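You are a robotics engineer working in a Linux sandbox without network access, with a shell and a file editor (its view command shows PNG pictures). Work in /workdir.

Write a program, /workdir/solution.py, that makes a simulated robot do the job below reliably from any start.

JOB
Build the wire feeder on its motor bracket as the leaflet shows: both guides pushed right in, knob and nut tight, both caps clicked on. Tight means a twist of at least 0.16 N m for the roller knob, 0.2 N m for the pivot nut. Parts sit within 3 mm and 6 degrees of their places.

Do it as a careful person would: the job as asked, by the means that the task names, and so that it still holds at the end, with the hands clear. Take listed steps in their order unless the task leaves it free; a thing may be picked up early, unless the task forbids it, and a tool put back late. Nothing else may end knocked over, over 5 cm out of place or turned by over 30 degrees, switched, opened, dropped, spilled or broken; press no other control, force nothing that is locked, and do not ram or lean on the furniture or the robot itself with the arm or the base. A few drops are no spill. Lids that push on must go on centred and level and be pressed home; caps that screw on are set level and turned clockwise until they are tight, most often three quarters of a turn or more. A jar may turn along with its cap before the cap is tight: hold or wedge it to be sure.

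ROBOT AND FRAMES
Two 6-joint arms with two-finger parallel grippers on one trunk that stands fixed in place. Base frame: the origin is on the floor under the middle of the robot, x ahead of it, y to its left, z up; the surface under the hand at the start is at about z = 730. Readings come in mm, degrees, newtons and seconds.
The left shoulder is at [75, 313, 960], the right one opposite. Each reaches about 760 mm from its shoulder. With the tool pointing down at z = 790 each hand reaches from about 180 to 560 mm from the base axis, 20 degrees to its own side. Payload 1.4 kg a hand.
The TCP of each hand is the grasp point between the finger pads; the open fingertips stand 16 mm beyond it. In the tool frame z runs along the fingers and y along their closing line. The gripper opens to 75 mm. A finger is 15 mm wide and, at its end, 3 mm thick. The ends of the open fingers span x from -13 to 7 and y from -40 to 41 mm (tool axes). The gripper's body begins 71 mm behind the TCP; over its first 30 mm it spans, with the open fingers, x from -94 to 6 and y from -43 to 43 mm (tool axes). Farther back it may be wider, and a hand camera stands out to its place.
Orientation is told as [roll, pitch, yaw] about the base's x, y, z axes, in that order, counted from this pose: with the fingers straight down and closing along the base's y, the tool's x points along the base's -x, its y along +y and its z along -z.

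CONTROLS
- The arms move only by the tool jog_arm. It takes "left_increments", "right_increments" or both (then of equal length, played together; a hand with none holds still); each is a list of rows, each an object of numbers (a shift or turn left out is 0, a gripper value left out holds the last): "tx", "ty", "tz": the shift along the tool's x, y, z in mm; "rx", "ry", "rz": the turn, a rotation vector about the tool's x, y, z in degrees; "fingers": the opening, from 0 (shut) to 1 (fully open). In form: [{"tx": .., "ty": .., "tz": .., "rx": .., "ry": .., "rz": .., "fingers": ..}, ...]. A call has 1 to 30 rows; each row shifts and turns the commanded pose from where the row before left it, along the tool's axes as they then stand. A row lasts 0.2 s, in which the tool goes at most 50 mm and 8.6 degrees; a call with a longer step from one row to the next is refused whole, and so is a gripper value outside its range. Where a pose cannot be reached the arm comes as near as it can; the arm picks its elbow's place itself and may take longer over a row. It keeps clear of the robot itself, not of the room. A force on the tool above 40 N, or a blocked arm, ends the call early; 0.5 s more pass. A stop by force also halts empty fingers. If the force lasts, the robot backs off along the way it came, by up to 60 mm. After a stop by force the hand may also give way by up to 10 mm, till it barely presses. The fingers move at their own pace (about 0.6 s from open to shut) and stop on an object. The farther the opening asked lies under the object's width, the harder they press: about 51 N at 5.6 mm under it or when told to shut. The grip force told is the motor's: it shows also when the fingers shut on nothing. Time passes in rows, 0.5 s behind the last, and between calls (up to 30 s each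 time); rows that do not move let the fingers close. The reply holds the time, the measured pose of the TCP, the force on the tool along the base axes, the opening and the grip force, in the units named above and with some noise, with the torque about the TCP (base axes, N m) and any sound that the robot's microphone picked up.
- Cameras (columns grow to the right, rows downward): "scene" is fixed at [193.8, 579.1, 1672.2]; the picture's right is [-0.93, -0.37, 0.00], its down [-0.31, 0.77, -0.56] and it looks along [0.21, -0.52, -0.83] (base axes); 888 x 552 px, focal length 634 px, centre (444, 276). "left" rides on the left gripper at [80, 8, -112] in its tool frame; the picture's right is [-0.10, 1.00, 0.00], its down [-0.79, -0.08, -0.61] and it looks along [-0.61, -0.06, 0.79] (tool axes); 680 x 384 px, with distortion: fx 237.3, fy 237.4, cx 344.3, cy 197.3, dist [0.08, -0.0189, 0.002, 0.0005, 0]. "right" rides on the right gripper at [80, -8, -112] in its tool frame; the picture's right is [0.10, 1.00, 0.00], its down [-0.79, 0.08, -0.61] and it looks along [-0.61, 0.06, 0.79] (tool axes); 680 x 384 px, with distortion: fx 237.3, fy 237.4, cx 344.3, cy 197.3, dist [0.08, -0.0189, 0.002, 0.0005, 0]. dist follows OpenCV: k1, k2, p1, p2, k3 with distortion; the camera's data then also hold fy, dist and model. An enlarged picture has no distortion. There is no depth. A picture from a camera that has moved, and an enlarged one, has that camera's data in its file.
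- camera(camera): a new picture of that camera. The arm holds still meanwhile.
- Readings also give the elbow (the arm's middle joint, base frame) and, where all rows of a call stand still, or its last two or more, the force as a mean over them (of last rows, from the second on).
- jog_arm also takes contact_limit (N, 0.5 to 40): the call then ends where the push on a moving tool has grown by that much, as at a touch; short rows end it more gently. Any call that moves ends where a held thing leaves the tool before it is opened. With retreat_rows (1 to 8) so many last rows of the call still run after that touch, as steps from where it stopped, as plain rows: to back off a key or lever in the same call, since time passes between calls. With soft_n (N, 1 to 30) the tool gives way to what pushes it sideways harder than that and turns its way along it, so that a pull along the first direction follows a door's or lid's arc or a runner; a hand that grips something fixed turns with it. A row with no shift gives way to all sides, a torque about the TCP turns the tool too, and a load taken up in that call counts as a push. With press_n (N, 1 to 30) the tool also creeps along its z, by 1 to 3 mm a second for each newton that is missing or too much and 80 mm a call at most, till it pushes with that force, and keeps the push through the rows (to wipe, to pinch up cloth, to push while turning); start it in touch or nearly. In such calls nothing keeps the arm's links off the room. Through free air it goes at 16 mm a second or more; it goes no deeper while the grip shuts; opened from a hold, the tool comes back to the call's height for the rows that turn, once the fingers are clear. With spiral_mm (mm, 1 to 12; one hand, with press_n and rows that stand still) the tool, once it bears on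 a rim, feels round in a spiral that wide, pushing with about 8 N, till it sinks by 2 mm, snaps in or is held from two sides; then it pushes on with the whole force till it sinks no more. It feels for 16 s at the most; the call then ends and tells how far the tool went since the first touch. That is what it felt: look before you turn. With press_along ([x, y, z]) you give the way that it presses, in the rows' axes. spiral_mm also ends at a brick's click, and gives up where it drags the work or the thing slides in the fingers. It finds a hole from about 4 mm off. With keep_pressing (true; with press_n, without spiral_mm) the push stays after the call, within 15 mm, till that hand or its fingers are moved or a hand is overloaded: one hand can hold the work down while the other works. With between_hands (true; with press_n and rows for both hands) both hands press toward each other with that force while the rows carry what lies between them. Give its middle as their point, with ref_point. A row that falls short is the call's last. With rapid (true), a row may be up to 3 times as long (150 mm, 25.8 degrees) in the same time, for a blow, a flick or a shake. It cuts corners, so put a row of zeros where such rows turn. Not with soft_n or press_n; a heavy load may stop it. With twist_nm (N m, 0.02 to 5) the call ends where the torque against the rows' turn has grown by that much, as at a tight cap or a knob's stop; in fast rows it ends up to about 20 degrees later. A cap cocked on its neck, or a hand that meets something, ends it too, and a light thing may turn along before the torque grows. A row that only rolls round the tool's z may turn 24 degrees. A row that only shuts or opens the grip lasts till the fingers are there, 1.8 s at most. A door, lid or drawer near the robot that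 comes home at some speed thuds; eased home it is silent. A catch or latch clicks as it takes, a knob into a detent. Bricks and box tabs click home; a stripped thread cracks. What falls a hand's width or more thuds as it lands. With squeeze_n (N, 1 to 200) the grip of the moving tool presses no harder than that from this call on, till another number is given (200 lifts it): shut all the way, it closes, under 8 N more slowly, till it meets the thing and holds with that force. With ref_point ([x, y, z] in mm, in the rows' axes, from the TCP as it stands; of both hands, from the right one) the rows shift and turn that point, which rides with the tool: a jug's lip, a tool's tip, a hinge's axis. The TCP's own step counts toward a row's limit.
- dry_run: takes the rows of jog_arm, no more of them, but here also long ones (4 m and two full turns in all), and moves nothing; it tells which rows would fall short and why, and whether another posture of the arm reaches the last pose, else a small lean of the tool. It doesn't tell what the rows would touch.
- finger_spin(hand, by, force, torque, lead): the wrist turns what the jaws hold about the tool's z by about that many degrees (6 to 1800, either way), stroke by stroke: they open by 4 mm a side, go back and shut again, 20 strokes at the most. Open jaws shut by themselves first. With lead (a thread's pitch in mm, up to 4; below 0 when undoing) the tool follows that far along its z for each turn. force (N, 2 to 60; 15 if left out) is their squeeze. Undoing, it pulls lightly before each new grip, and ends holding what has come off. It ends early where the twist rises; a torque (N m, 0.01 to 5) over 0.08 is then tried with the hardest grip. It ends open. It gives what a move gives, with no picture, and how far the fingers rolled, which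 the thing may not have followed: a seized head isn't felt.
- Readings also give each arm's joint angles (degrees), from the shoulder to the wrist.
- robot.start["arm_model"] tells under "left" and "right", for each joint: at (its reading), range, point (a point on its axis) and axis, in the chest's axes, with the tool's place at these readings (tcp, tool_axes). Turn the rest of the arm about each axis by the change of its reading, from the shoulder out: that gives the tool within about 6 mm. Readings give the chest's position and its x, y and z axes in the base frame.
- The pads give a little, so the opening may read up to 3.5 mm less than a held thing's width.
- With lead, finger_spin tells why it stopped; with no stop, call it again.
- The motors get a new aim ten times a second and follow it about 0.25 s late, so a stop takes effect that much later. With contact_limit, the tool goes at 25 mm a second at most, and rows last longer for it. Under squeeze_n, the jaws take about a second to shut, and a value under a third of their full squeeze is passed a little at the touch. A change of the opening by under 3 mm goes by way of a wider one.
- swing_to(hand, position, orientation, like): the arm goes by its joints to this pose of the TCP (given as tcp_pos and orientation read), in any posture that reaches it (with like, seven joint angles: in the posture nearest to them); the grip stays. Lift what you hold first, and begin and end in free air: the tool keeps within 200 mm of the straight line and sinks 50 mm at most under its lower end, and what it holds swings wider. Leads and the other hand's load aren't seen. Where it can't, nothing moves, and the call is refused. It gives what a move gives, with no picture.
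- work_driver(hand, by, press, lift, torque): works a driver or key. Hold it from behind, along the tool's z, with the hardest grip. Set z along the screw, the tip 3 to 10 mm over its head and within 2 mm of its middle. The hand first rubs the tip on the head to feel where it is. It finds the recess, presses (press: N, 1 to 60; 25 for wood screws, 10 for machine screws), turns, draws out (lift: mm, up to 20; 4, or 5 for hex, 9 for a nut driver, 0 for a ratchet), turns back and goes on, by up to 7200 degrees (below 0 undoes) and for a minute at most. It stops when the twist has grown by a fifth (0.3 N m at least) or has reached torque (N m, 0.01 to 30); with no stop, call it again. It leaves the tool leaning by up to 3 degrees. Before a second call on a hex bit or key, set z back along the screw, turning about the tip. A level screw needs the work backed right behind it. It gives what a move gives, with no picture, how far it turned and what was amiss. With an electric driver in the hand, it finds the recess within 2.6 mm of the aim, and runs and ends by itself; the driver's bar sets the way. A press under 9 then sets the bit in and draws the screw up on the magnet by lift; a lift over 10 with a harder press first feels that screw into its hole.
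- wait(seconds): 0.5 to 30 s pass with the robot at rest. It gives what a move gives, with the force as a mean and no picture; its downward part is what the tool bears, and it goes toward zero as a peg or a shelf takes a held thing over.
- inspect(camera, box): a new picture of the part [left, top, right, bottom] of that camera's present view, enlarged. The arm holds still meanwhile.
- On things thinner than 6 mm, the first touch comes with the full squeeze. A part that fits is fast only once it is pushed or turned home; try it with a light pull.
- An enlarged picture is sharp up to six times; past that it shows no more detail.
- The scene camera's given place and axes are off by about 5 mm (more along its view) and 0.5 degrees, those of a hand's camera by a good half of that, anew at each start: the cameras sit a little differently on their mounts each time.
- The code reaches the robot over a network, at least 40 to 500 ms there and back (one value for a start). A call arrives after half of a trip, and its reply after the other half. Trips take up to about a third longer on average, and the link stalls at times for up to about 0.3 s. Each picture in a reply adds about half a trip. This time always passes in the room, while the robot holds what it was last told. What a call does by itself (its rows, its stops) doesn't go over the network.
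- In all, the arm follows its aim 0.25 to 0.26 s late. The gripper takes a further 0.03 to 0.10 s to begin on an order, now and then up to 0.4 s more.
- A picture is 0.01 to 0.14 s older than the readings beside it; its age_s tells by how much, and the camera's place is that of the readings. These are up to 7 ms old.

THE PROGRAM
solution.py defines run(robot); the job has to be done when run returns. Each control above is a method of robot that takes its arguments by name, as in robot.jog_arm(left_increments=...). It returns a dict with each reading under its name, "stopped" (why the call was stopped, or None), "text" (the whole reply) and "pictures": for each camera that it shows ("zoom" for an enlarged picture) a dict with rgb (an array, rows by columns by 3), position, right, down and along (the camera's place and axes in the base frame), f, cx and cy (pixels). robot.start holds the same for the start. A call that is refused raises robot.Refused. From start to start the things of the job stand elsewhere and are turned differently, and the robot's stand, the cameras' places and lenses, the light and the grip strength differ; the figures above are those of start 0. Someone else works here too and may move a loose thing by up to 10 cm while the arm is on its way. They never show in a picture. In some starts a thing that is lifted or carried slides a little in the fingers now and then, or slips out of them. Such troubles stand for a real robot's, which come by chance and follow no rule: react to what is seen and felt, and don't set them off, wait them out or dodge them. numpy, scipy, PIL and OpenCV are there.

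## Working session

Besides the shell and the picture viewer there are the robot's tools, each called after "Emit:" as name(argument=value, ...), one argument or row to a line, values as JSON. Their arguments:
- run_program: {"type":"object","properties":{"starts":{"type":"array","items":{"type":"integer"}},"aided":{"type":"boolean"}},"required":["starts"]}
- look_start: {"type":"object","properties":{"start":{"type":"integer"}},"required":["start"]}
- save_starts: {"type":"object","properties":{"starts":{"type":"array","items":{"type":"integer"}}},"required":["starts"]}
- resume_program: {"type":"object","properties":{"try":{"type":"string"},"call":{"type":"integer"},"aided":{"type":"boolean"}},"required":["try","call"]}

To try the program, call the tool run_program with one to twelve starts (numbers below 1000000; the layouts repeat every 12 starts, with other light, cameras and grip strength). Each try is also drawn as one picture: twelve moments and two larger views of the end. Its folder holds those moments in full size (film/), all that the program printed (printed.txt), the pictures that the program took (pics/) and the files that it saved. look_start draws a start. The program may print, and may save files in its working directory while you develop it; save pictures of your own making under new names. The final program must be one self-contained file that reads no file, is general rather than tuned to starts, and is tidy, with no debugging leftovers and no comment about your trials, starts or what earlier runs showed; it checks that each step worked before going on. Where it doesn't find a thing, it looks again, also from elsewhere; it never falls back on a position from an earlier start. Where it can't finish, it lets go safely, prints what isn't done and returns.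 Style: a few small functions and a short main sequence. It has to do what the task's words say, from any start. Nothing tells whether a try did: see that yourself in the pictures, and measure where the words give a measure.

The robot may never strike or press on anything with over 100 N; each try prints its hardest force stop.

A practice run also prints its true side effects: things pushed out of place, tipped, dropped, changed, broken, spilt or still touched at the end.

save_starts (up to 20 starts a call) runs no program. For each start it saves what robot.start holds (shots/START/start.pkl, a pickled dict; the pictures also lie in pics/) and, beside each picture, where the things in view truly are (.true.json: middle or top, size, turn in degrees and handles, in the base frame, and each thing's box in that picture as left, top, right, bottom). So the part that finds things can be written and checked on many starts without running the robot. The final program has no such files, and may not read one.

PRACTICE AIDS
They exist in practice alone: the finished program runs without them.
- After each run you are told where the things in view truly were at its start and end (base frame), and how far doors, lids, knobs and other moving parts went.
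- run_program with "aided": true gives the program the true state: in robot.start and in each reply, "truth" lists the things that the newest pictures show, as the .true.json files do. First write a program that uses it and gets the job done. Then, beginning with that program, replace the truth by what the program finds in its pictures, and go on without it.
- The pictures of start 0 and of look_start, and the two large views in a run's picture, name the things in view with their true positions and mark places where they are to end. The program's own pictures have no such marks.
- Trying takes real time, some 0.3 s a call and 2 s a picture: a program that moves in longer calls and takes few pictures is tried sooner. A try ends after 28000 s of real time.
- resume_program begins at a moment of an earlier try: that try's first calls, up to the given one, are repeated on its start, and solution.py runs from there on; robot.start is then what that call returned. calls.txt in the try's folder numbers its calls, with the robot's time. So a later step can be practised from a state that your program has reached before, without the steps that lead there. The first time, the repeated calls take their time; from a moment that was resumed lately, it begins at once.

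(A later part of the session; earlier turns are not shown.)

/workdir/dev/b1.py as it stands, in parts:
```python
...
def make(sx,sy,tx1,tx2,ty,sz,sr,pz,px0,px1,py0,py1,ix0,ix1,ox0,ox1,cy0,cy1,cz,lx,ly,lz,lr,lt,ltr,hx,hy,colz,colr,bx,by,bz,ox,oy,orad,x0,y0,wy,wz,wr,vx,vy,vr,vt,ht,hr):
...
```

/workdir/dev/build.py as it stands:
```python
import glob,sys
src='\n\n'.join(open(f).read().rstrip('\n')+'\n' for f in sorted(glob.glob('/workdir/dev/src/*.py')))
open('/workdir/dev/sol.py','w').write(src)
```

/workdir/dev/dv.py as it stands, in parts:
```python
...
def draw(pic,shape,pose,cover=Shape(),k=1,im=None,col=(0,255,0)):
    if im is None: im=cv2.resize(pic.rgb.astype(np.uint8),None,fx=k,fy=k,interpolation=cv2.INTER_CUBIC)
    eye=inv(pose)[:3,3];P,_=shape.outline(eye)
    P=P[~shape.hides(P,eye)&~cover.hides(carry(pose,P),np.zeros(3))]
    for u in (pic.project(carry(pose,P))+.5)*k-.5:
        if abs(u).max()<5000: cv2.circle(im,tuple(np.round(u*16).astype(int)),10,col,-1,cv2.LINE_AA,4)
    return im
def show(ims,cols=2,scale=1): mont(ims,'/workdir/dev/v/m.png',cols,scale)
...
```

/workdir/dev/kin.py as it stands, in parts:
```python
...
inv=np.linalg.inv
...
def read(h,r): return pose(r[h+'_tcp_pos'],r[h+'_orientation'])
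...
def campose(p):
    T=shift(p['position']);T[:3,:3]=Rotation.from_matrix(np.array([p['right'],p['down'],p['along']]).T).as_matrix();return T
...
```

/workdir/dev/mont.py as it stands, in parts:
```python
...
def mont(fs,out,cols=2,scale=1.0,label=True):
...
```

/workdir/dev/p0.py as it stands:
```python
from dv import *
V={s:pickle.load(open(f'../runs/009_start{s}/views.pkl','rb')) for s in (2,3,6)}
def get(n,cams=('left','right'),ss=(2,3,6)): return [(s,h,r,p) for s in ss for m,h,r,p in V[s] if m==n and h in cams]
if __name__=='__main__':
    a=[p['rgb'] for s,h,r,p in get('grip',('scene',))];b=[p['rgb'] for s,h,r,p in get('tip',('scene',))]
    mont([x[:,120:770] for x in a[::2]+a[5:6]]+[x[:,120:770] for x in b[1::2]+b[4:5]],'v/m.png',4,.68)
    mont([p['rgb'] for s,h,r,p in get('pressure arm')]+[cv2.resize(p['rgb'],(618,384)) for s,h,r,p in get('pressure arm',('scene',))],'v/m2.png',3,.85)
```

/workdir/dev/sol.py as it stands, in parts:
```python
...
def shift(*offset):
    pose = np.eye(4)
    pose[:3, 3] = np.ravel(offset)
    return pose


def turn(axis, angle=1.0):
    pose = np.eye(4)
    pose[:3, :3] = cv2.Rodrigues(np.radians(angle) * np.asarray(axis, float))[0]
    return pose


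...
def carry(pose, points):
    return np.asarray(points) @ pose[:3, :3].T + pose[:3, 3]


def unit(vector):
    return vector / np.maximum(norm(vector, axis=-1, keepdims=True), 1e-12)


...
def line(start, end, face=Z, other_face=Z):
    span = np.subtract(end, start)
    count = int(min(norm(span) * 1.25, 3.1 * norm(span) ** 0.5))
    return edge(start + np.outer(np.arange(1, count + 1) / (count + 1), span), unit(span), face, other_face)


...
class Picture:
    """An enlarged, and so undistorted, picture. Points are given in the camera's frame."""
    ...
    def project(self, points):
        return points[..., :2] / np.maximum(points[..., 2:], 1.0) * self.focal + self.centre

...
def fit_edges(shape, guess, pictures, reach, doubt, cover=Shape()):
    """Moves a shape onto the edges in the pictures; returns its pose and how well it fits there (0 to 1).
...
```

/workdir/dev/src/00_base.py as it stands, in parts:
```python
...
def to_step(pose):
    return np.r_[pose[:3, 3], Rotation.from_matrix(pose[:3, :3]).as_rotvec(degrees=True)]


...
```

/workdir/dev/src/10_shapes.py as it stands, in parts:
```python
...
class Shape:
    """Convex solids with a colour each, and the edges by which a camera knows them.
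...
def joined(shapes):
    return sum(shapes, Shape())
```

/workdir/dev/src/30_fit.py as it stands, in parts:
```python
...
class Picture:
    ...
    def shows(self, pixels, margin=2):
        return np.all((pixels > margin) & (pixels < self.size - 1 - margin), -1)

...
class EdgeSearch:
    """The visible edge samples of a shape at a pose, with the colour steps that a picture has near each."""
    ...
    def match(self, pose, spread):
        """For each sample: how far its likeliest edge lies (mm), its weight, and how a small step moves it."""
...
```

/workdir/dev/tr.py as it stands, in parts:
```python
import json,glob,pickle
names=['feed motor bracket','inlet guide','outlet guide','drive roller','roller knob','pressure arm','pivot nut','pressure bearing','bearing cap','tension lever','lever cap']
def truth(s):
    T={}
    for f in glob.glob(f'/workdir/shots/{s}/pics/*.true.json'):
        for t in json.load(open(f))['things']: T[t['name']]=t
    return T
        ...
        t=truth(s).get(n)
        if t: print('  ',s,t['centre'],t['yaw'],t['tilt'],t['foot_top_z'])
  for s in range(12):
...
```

View /workdir/dev/v/m.png

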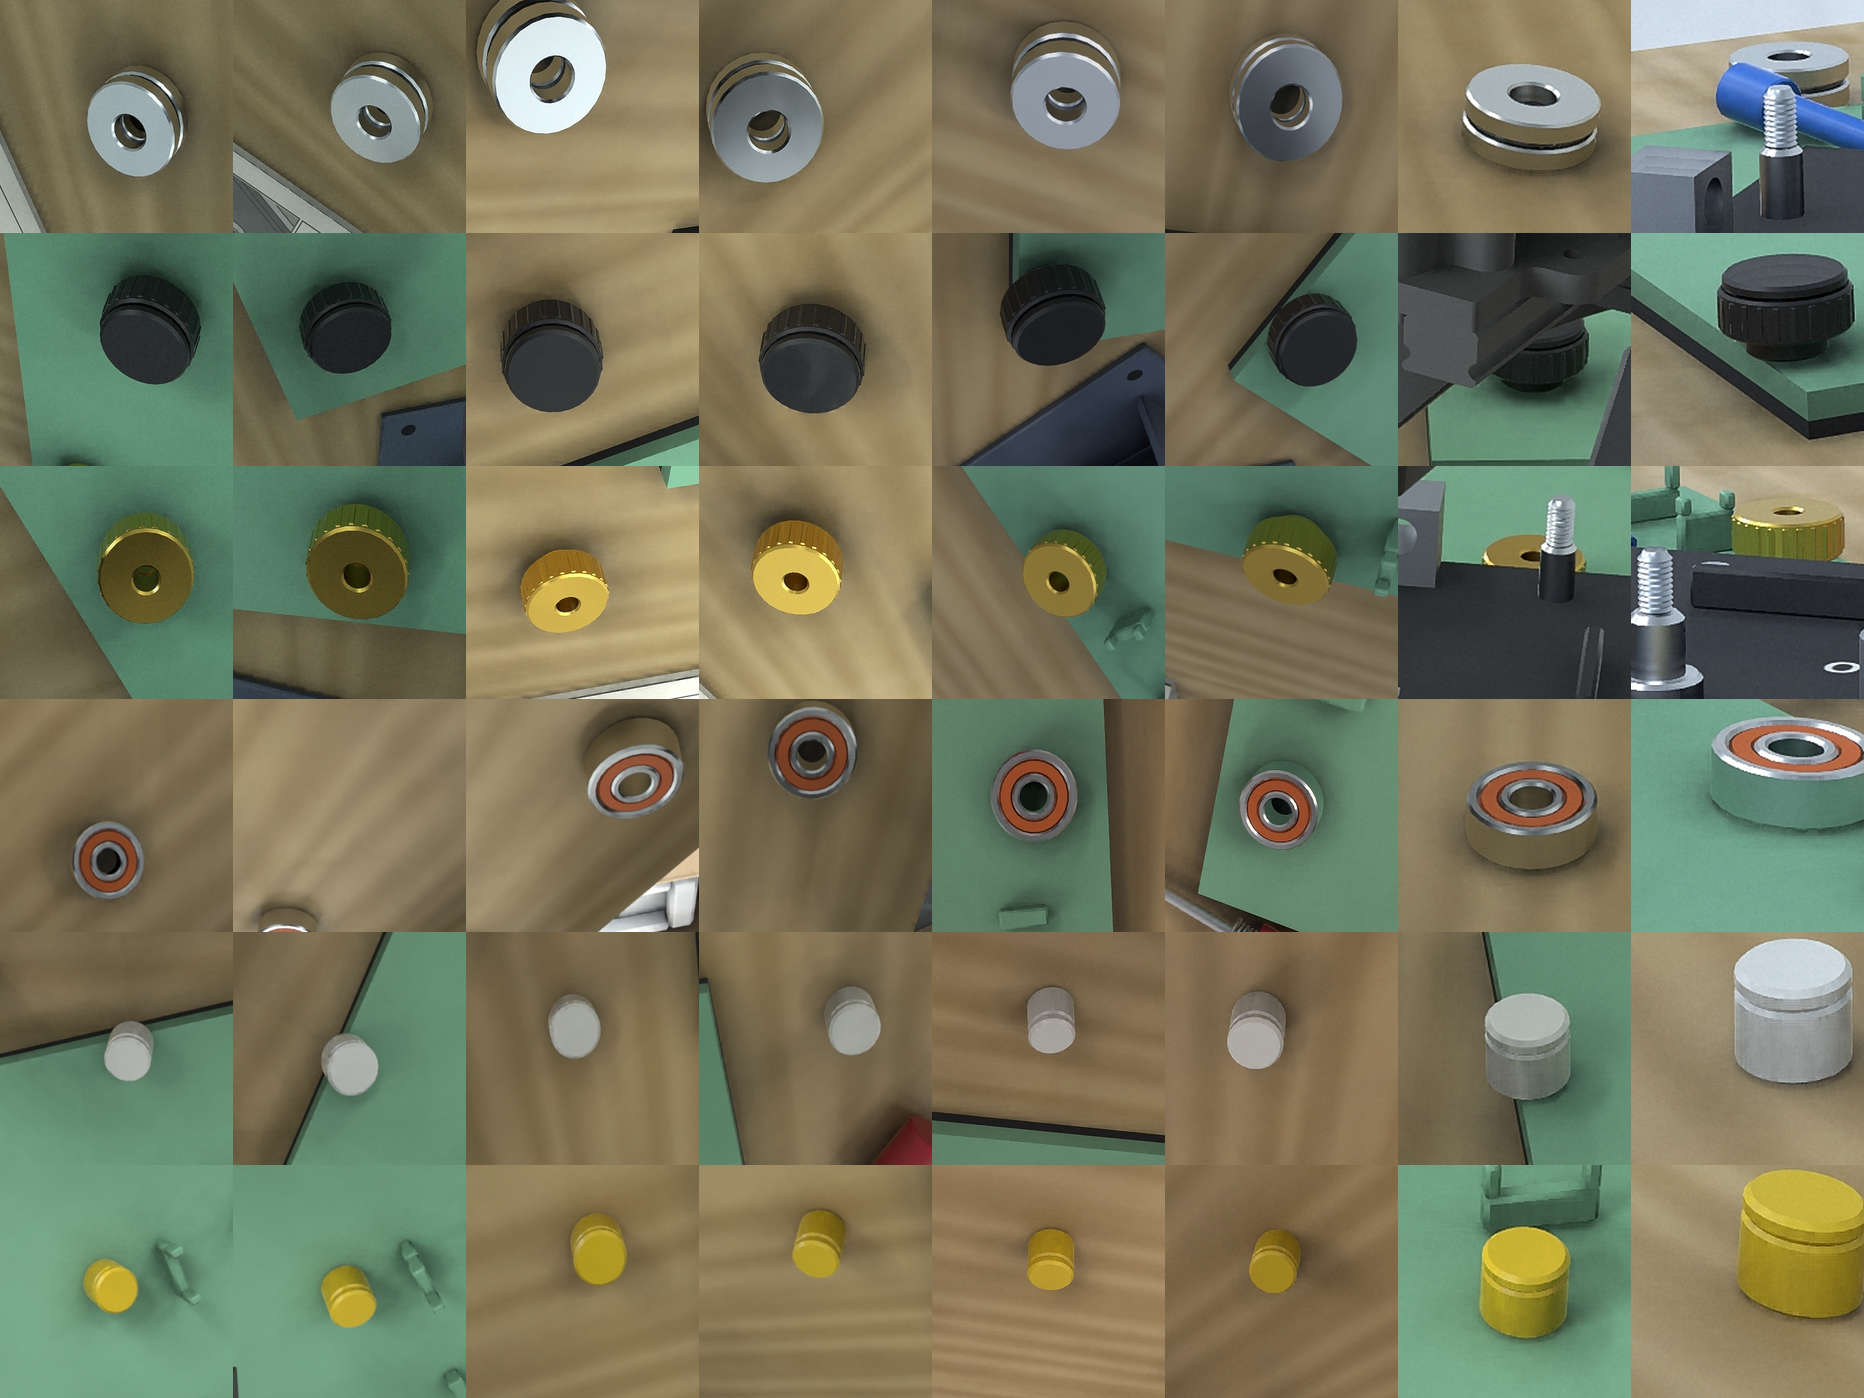

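View /workdir/dev/v/m2.png

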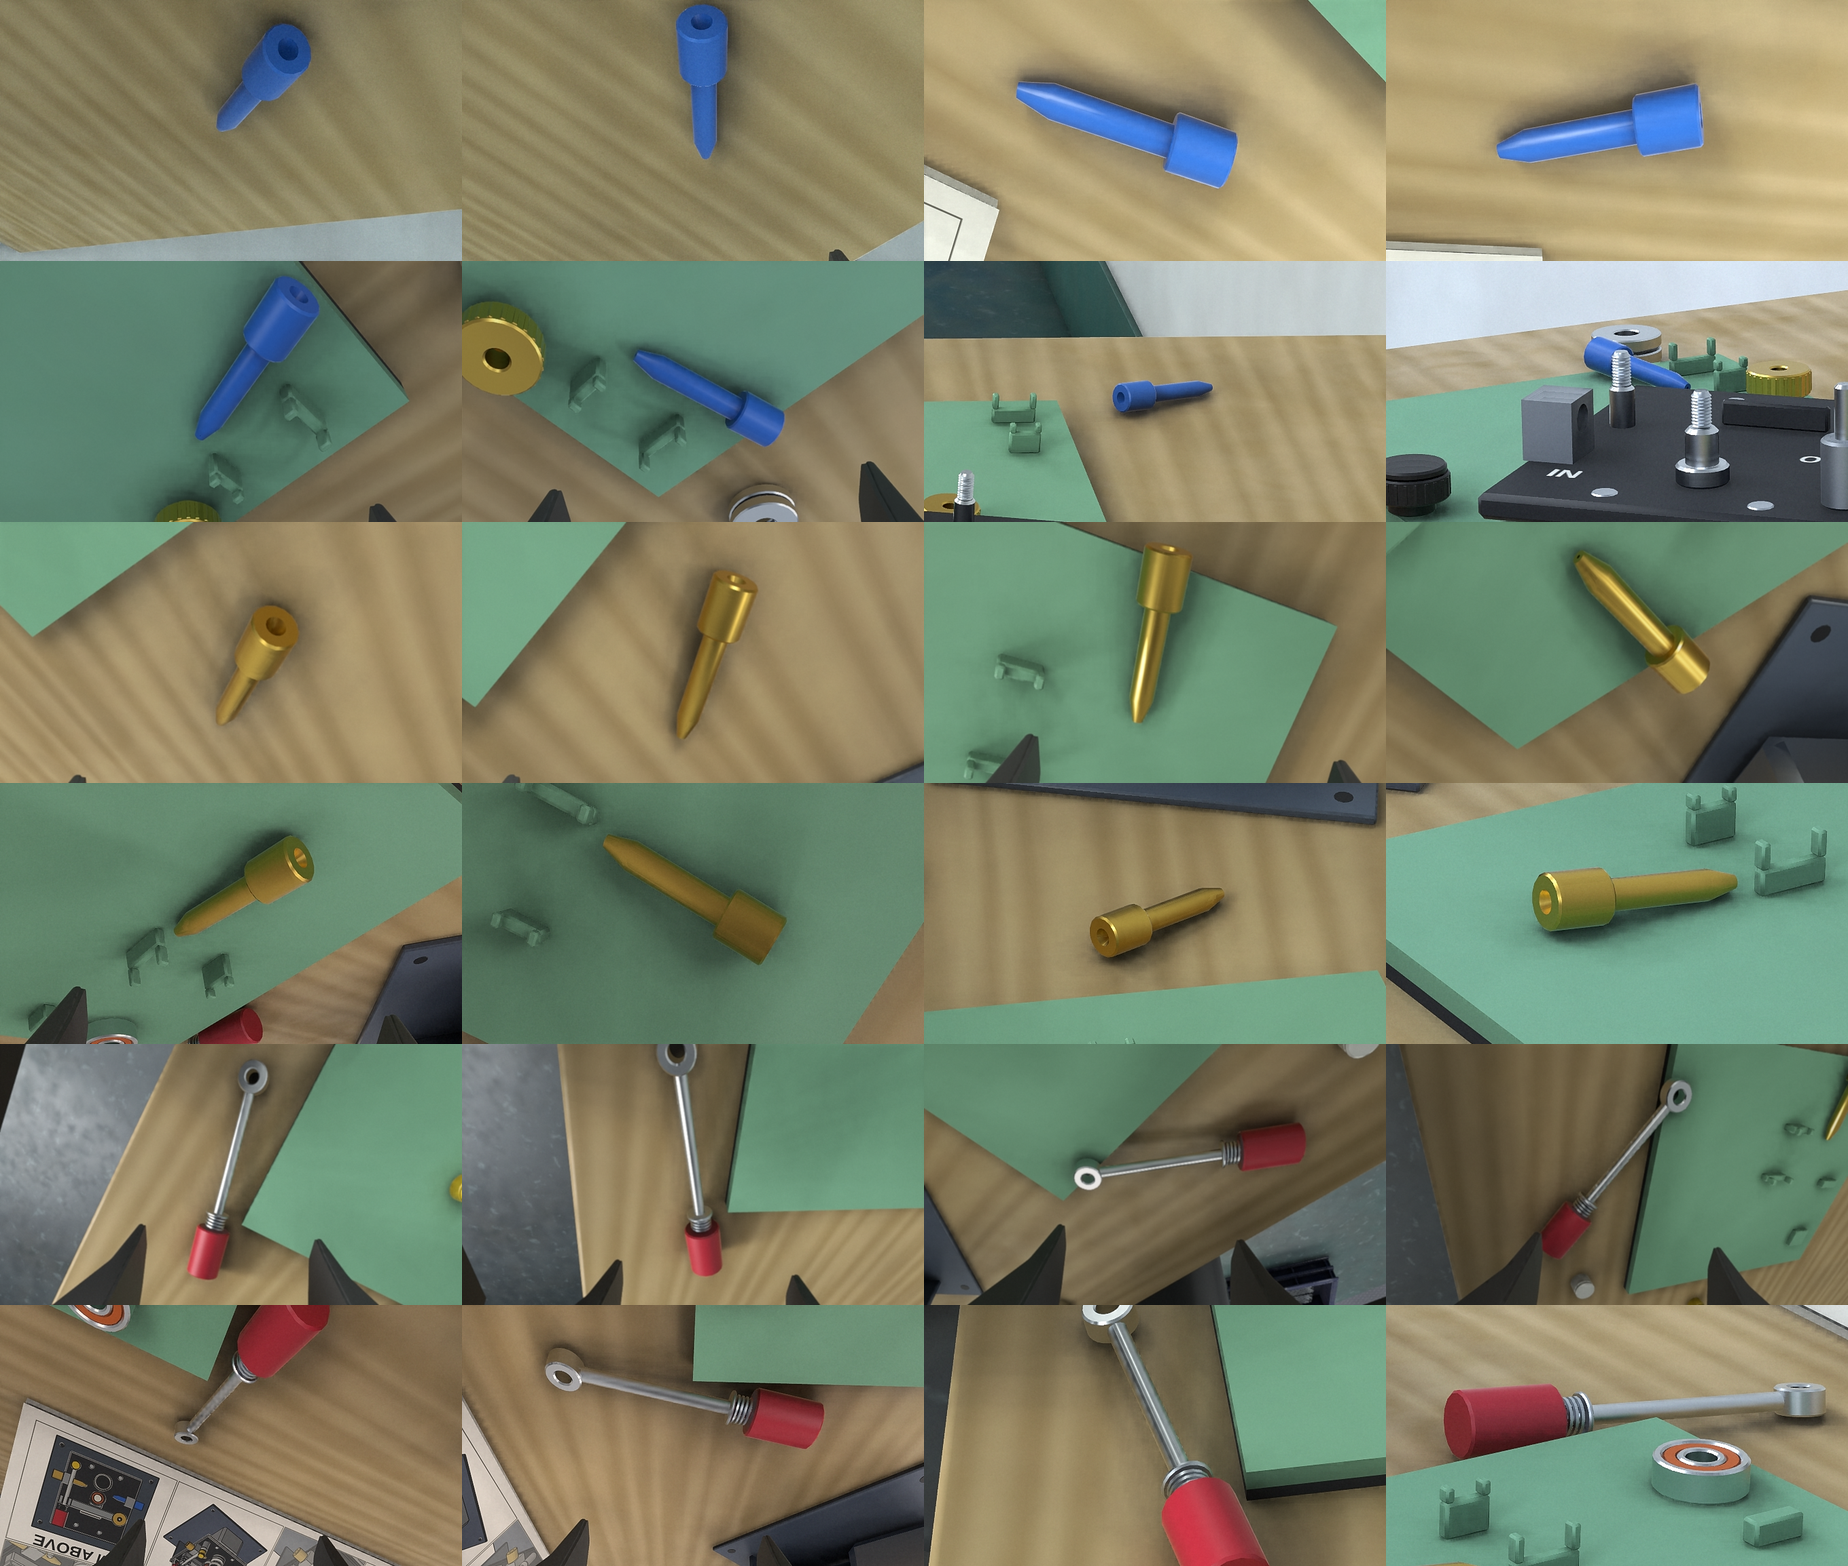

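```bash
cd /workdir/dev
cat > p2.py <<'E'
from p0 import *
import b1,tr
par,_,_=pickle.load(open('b1.pkl','rb'));S=b1.make(**par)
def section(pic,T,o,a,b,ra,rb,k=12,step=5):
    A,B=np.meshgrid(np.arange(*ra,1/k),np.arange(rb[1],rb[0],-1/k))
    uv=pic.project(carry(T,np.array(o)+A[...,None]*a+B[...,None]*b)).astype(np.float32)
    im=cv2.remap((255*(pic.rgb/255)**.7).astype(np.uint8),uv,None,cv2.INTER_CUBIC);g=im.copy()
    for v in range(-200,200,step):
        x=int((v-ra[0])*k);y=int((rb[1]-v)*k)
        cv2.line(g,(x,0),(x,9999),(255,0,0));cv2.line(g,(0,y),(9999,y),(255,0,0))
    im=cv2.addWeighted(im,.7,g,.3,0)
    for v in range(-200,200,step):
        x=int((v-ra[0])*k);y=int((rb[1]-v)*k)
        cv2.putText(im,str(v),(x-8,10),0,.36,(255,255,0));cv2.putText(im,str(v),(0,y+4),0,.36,(255,255,0))
    return im
def side(pic,T,o,ra,rb,**k):
    d=inv(T)[:3,3]-o;return section(pic,T,o,unit(np.cross(Z,d)),Z,ra,rb,**k)
if __name__=='__main__':
  W={}
  for s in (2,6):
    t=tr.truth(s)['feed motor bracket'];B=shift(*t['centre'][:2],730)@turn(Z,t['yaw'])
    p=get('feed motor bracket',('scene',),(s,))[0][3];pic=Picture(p)
    T,q=max((fit_edges(S,shift(a,b,0)@inv(kin.campose(p))@B,[pic],6,(10,10,10,1,1,1)) for a in(-12,-6,0,6,12) for b in(-12,-6,0,6,12)),key=lambda x:x[1]);print(q)
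    W[s]=(T,T@inv(B),pic)
  T,Tw,pic=W[6]
  ims=[side(pic,T,[x,y,0],(-12,12),(60,106)) for x,y in((0,-36),(-45,16),(47,-46))]
  ims+=[section(pic,T,[60,0,0],Y,Z,(-32,-8),(60,106)),section(pic,T,[0,23,0],X,Z,(-20,25),(60,106))]
  row1=np.hstack(ims);ims=[]
  for s,n in((6,'roller knob'),(6,'pivot nut'),(6,'bearing cap'),(2,'drive roller')):
    t=tr.truth(s)[n];ims.append(side(Picture(get(n,('scene',),(s,))[0][3]),W[s][1]@shift(0,0,t['foot_top_z'][0]),[*t['centre'][:2],0],(-18,17),(-8,25)))
  row2=np.hstack(ims)
  row3=np.hstack([section(pic,T,[0,48,0],X,Z,(25,65),(60,90)),section(W[2][2],W[2][0],[57,0,0],Y,Z,(15,70),(60,90))])
  w=row1.shape[1];pad=lambda r:np.pad(r,((0,0),(0,w-r.shape[1]),(0,0)))
  show([np.vstack([row1,pad(row2),pad(row3)])])
  pickle.dump({s:W[s][:2] for s in W},open('p2.pkl','wb'))
E
python3 p2.py
```

```text
0.6068954435542396
0.5514928922332535
```

View /workdir/dev/v/m.png

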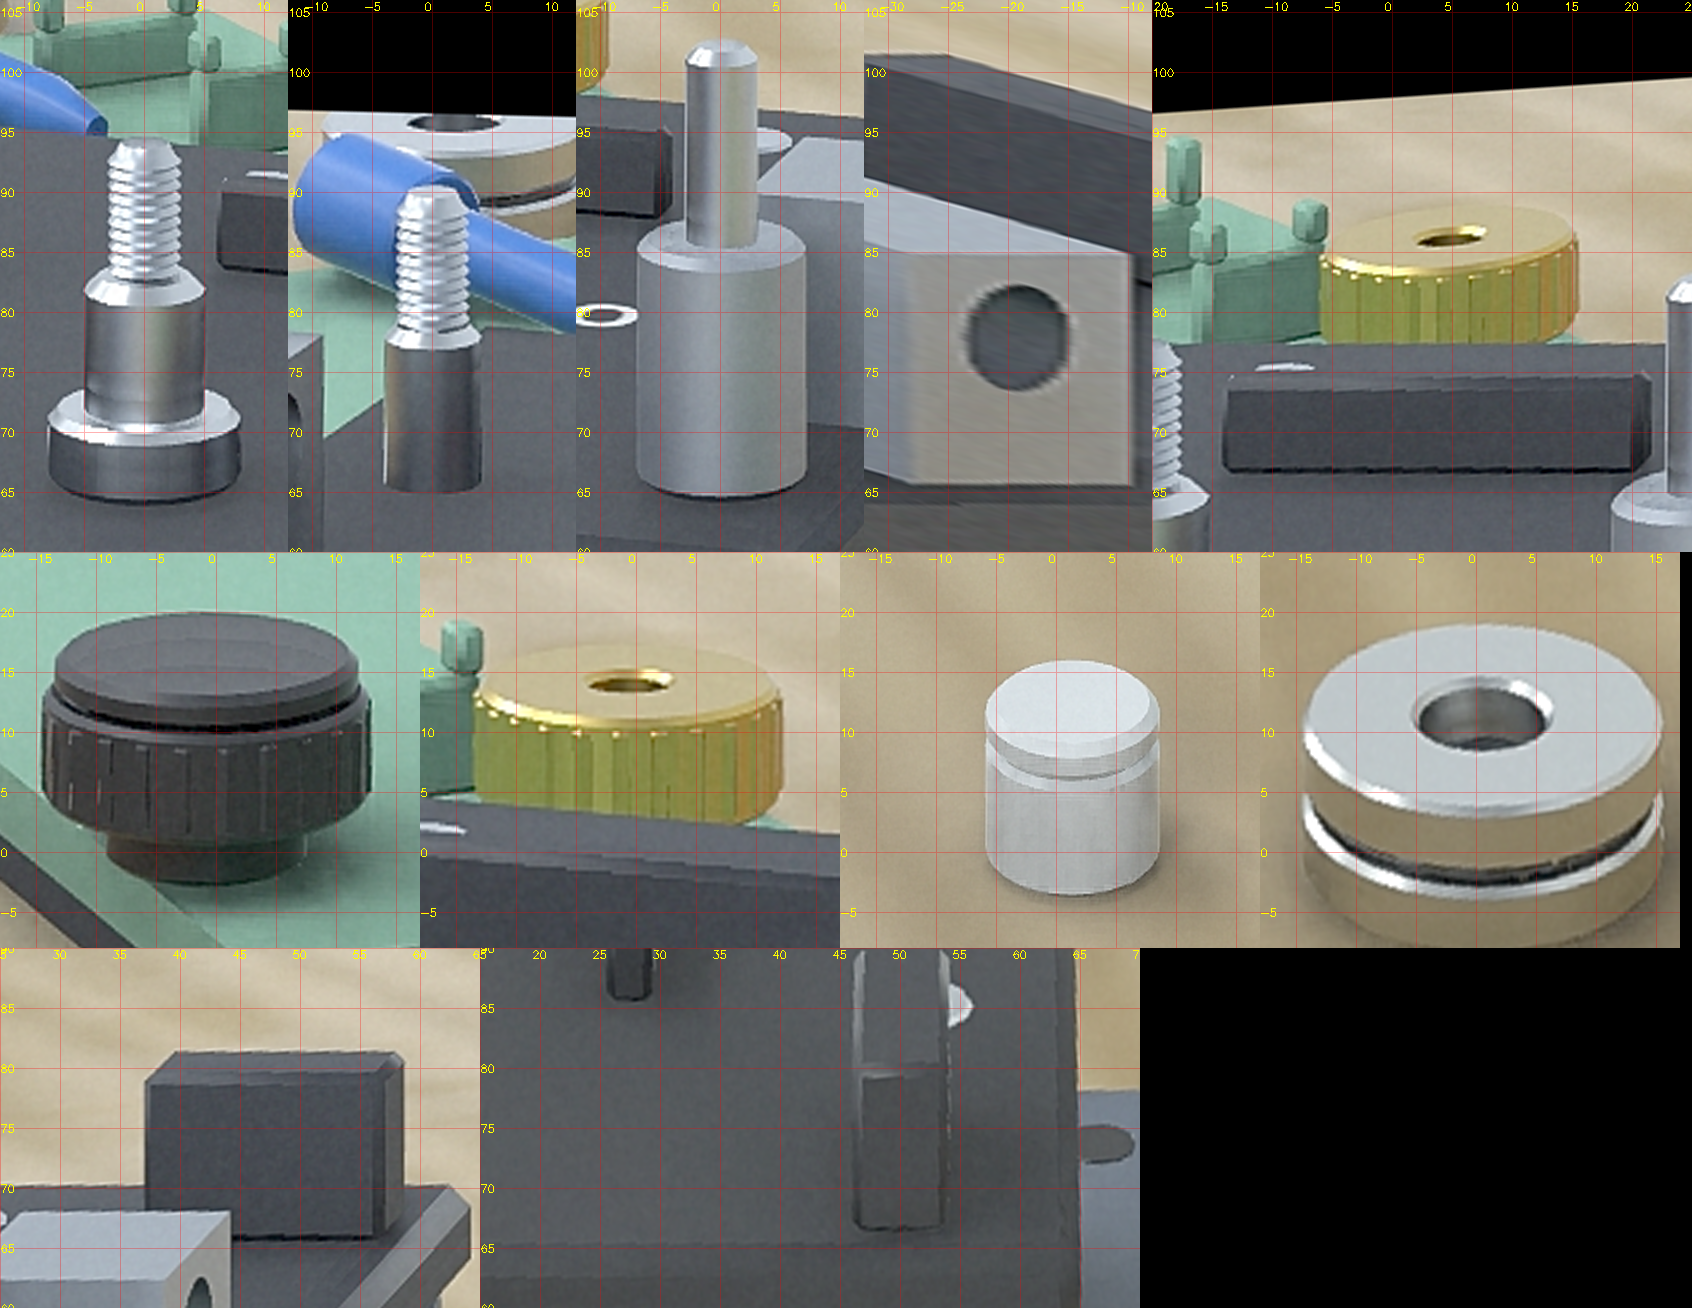

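```bash
cd /workdir/dev; cat > g1.py <<'E'
from p0 import *
from p2 import section
def polyline(pts,f1,f2): return joined(line(np.array(a,float),np.array(b,float),f1,f2) for a,b in zip(pts,pts[1:]))
def make(w,xf,xf2,xb,xb2,t0,t1,t2,zk,dw,xo,xo2):
    S=Shape()
    for s in (1,-1):
        y=w/2+dw;m=np.array([1,s,1])
        S+=polyline(np.array([[xf2,y,-40],[xf,y,14]])*m,X,X)+polyline(np.array([[xf-1,y,16],[xb+1,y,16]])*m,X,X)+polyline(np.array([[xb-1,y,15],[xb2,y,-14]])*m,X,X)
        xx=lambda z:xo+(xo2-xo)*(14-z)/54
        S+=polyline(np.array([[xx(14),y+t0,14],[xx(zk),y+t1,zk],[xx(-40),y+t2,-40]])*m,X,X)
    return S
par=dict(xf=6.,xf2=7.,xb=-6.,xb2=-36.,t0=3.2,t1=7.8,t2=18.,zk=-12.,dw=0.,xo=6.,xo2=7.)
if __name__=='__main__':
  ims=[]
  for s,h,r,p in get('owntip',ss=(3,))[4:]+get('own',ss=(3,))[4:7:2]:
    M=inv(kin.read(h,r))@kin.campose(p);print(r[h+'_gripper_width'],to_step(M))
    ims.append(draw(Picture(p),make(r[h+'_gripper_width'],**par),inv(M),k=.9))
  g=get('grip',('scene',))
  for i,a in((4,X),(5,X),(8,Y)):
    s,h,r,p=g[i];T=inv(kin.campose(p))@kin.read('right',r)
    ims.append(section(Picture(p),T,[0,-r['right_gripper_width']/2*(a is X),0],-a,-Z,(-105,130) if a is X else (-100,100),(-30,150),k=2.6,step=20))
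  show(ims,3)
E
python3 g1.py
```

```text
74.9 [  80.48   -7.58 -111.5   -30.55  -27.67   81.12]
44.9 [  80.62   -7.49 -111.48  -30.52  -27.74   81.09]
14.9 [  80.32   -7.39 -111.63  -30.44  -27.69   81.11]
0.0 [  80.29   -7.49 -111.54  -30.45  -27.7    81.06]
74.9 [  80.48   -7.58 -111.5   -30.56  -27.67   81.11]
14.9 [  80.32   -7.39 -111.63  -30.44  -27.68   81.11]
```

View /workdir/dev/v/m.png

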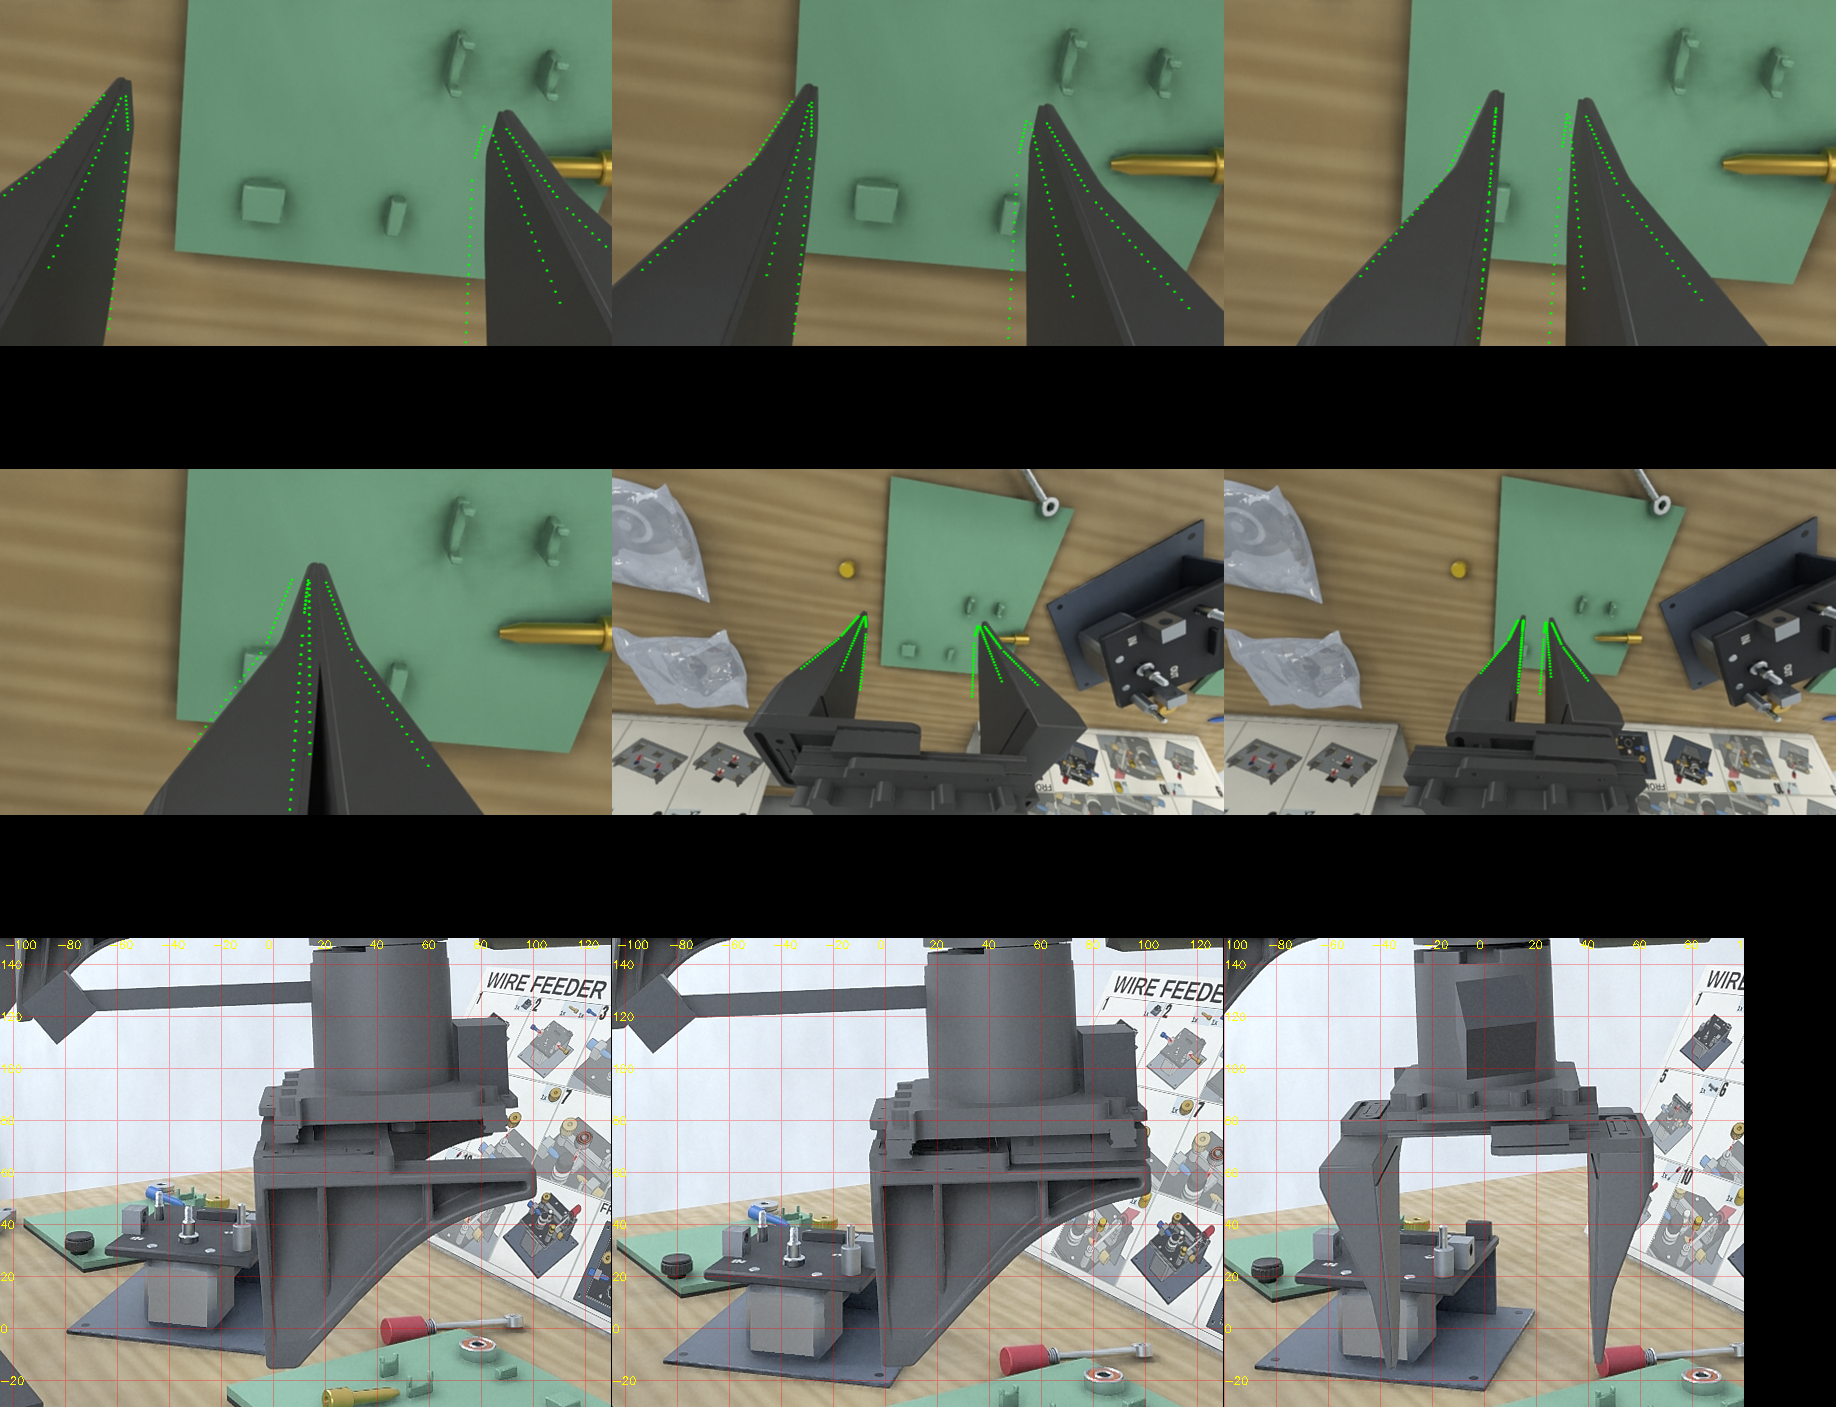

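```bash
cd /workdir/dev; cat > g2.py <<'E'
from p0 import *
from g1 import polyline
def make(w,x0,x1,x2,t0,t1,t2,zk,xa,ya,xb,yb,xc,yc,xt):
    S=Shape()
    for s in (1,-1):
        y=w/2;m=np.array([1,s,1])
        S+=polyline(np.array([[xa,y+ya,16],[-5,y+ya,16]])*m,X,X)+polyline(np.array([[xb,y+yb,14],[xc,y+yc,-14]])*m,X,X)
        S+=polyline(np.array([[x0,y+t0,14],[x1,y+t1,zk],[x2,y+t2,-40]])*m,X,X)+polyline(np.array([[xt,y,15.5],[xt,y+2.5,15.5]])*m,X,X)
    return S
par=dict(x0=6.,x1=7.,x2=8.,t0=3.2,t1=8.8,t2=20.,zk=-12.,xa=5.,ya=0.,xb=-8.,yb=0.,xc=-36.,yc=1.,xt=5.7)
keys=[k for k in par if k not in('xa',)]
H={}
for s,h,r,p in get('owntip'):
    if r[h+'_gripper_width']>5: H.setdefault((s,h),[]).append((Picture(p),round(r[h+'_gripper_width']),inv(kin.campose(p))@kin.read(h,r)))
off={}
for k,L in H.items():
    pic,w,G=L[0];G=G.copy()
    T,q=max((fit_edges(make(w,**par),G@shift(a,b,0),[pic],4,(4,4,4,.001,.001,.001)) for a in(-4,0,4) for b in(-4,0,4)),key=lambda x:x[1]);off[k]=(inv(G)@T)[:3,3]
for it,sp in enumerate((1,.8,.6,.4,.3,.3,.25,.25,.25)):
    A=[];b=[]
    for i,(k,L) in enumerate(H.items()):
        for pic,w,_ in L:
            T=L[0][2]@shift(off[k]);S=make(w,**par);P,Tn=S.edges[:,0],S.edges[:,1]
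            D=np.array([(make(w,**{**par,c:par[c]+1e-5}).edges[:,0]-P)/1e-5 for c in keys]);f=pic.shows(pic.project(carry(T,P)))
            g,wt,J=EdgeSearch(pic,P[f],Tn[f],T,2*sp).match(T,sp*.7);r=np.zeros((len(g),3*len(H)));r[:,3*i:3*i+3]=J[:,:3]
            A.append(np.c_[r,np.einsum('ni,kni->nk',J[:,:3],D[:,f])]*np.sqrt(wt)[:,None]);b.append(g*np.sqrt(wt))
    A=np.vstack(A);b=np.concatenate(b);d=np.linalg.solve(A.T@A+np.diag([.001]*18+[.1]*len(keys)),A.T@b)
    for i,k in enumerate(H): off[k]=off[k]+d[3*i:3*i+3]
    for c,v in zip(keys,d[18:]): par[c]+=v
print(b.std(),{k:round(float(v),2) for k,v in par.items()},off)
O=[]
for f in glob.glob('../shots/*/start.pkl'):
    d=pickle.load(open(f,'rb'))
    for h in('left','right'):
        p=d['pictures'][h];K=np.array([[p['f'],0,p['cx']-.5],[0,p['fy'],p['cy']-.5],[0,0,1]]);K2=np.array([[600,0,339.5],[0,600,199.5],[0,0,1.]])
        pic=Picture(dict(rgb=cv2.undistort(p['rgb'],K,p['dist'],None,K2),f=600,cx=340,cy=200));G=inv(kin.campose(p))@kin.read(h,d)
        T,q=max((fit_edges(make(75,**par),G@shift(a,b,0),[pic],4,(4,4,4,.001,.001,.001)) for a in(-4,0,4) for b in(-4,0,4)),key=lambda x:x[1]);O.append([*(inv(G)@T)[:3,3],q,*inv(G)[:3,3]])
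O=np.array(O);O=O[O[:,3]>.5];print(len(O),O.mean(0),np.median(O,0),O.std(0))
E
python3 g2.py
```

```text
0.06474969184325398 {'x0': 5.59, 'x1': 5.61, 'x2': 5.47, 't0': 3.27, 't1': 7.69, 't2': 20.01, 'zk': -10.88, 'xa': 5.0, 'ya': -0.06, 'xb': -6.84, 'yb': -0.35, 'xc': -33.22, 'yc': 0.91, 'xt': 6.15} {(2, 'left'): array([ 0.31, -2.7 ,  0.35]), (2, 'right'): array([ 1.14,  1.4 , -1.07]), (3, 'left'): array([ 3.73, -0.48, -6.54]), (3, 'right'): array([ 3.27,  1.62, -1.37]), (6, 'left'): array([ 1.85,  0.86, -4.59]), (6, 'right'): array([ 2.99, -0.78, -4.42])}
33 [   0.52    0.32   -1.08    0.73   80.06    0.15 -111.53] [   0.88    0.54   -0.84    0.74   80.04    6.84 -111.51] [2.49 1.91 3.15 0.1  0.43 7.81 0.19]
```

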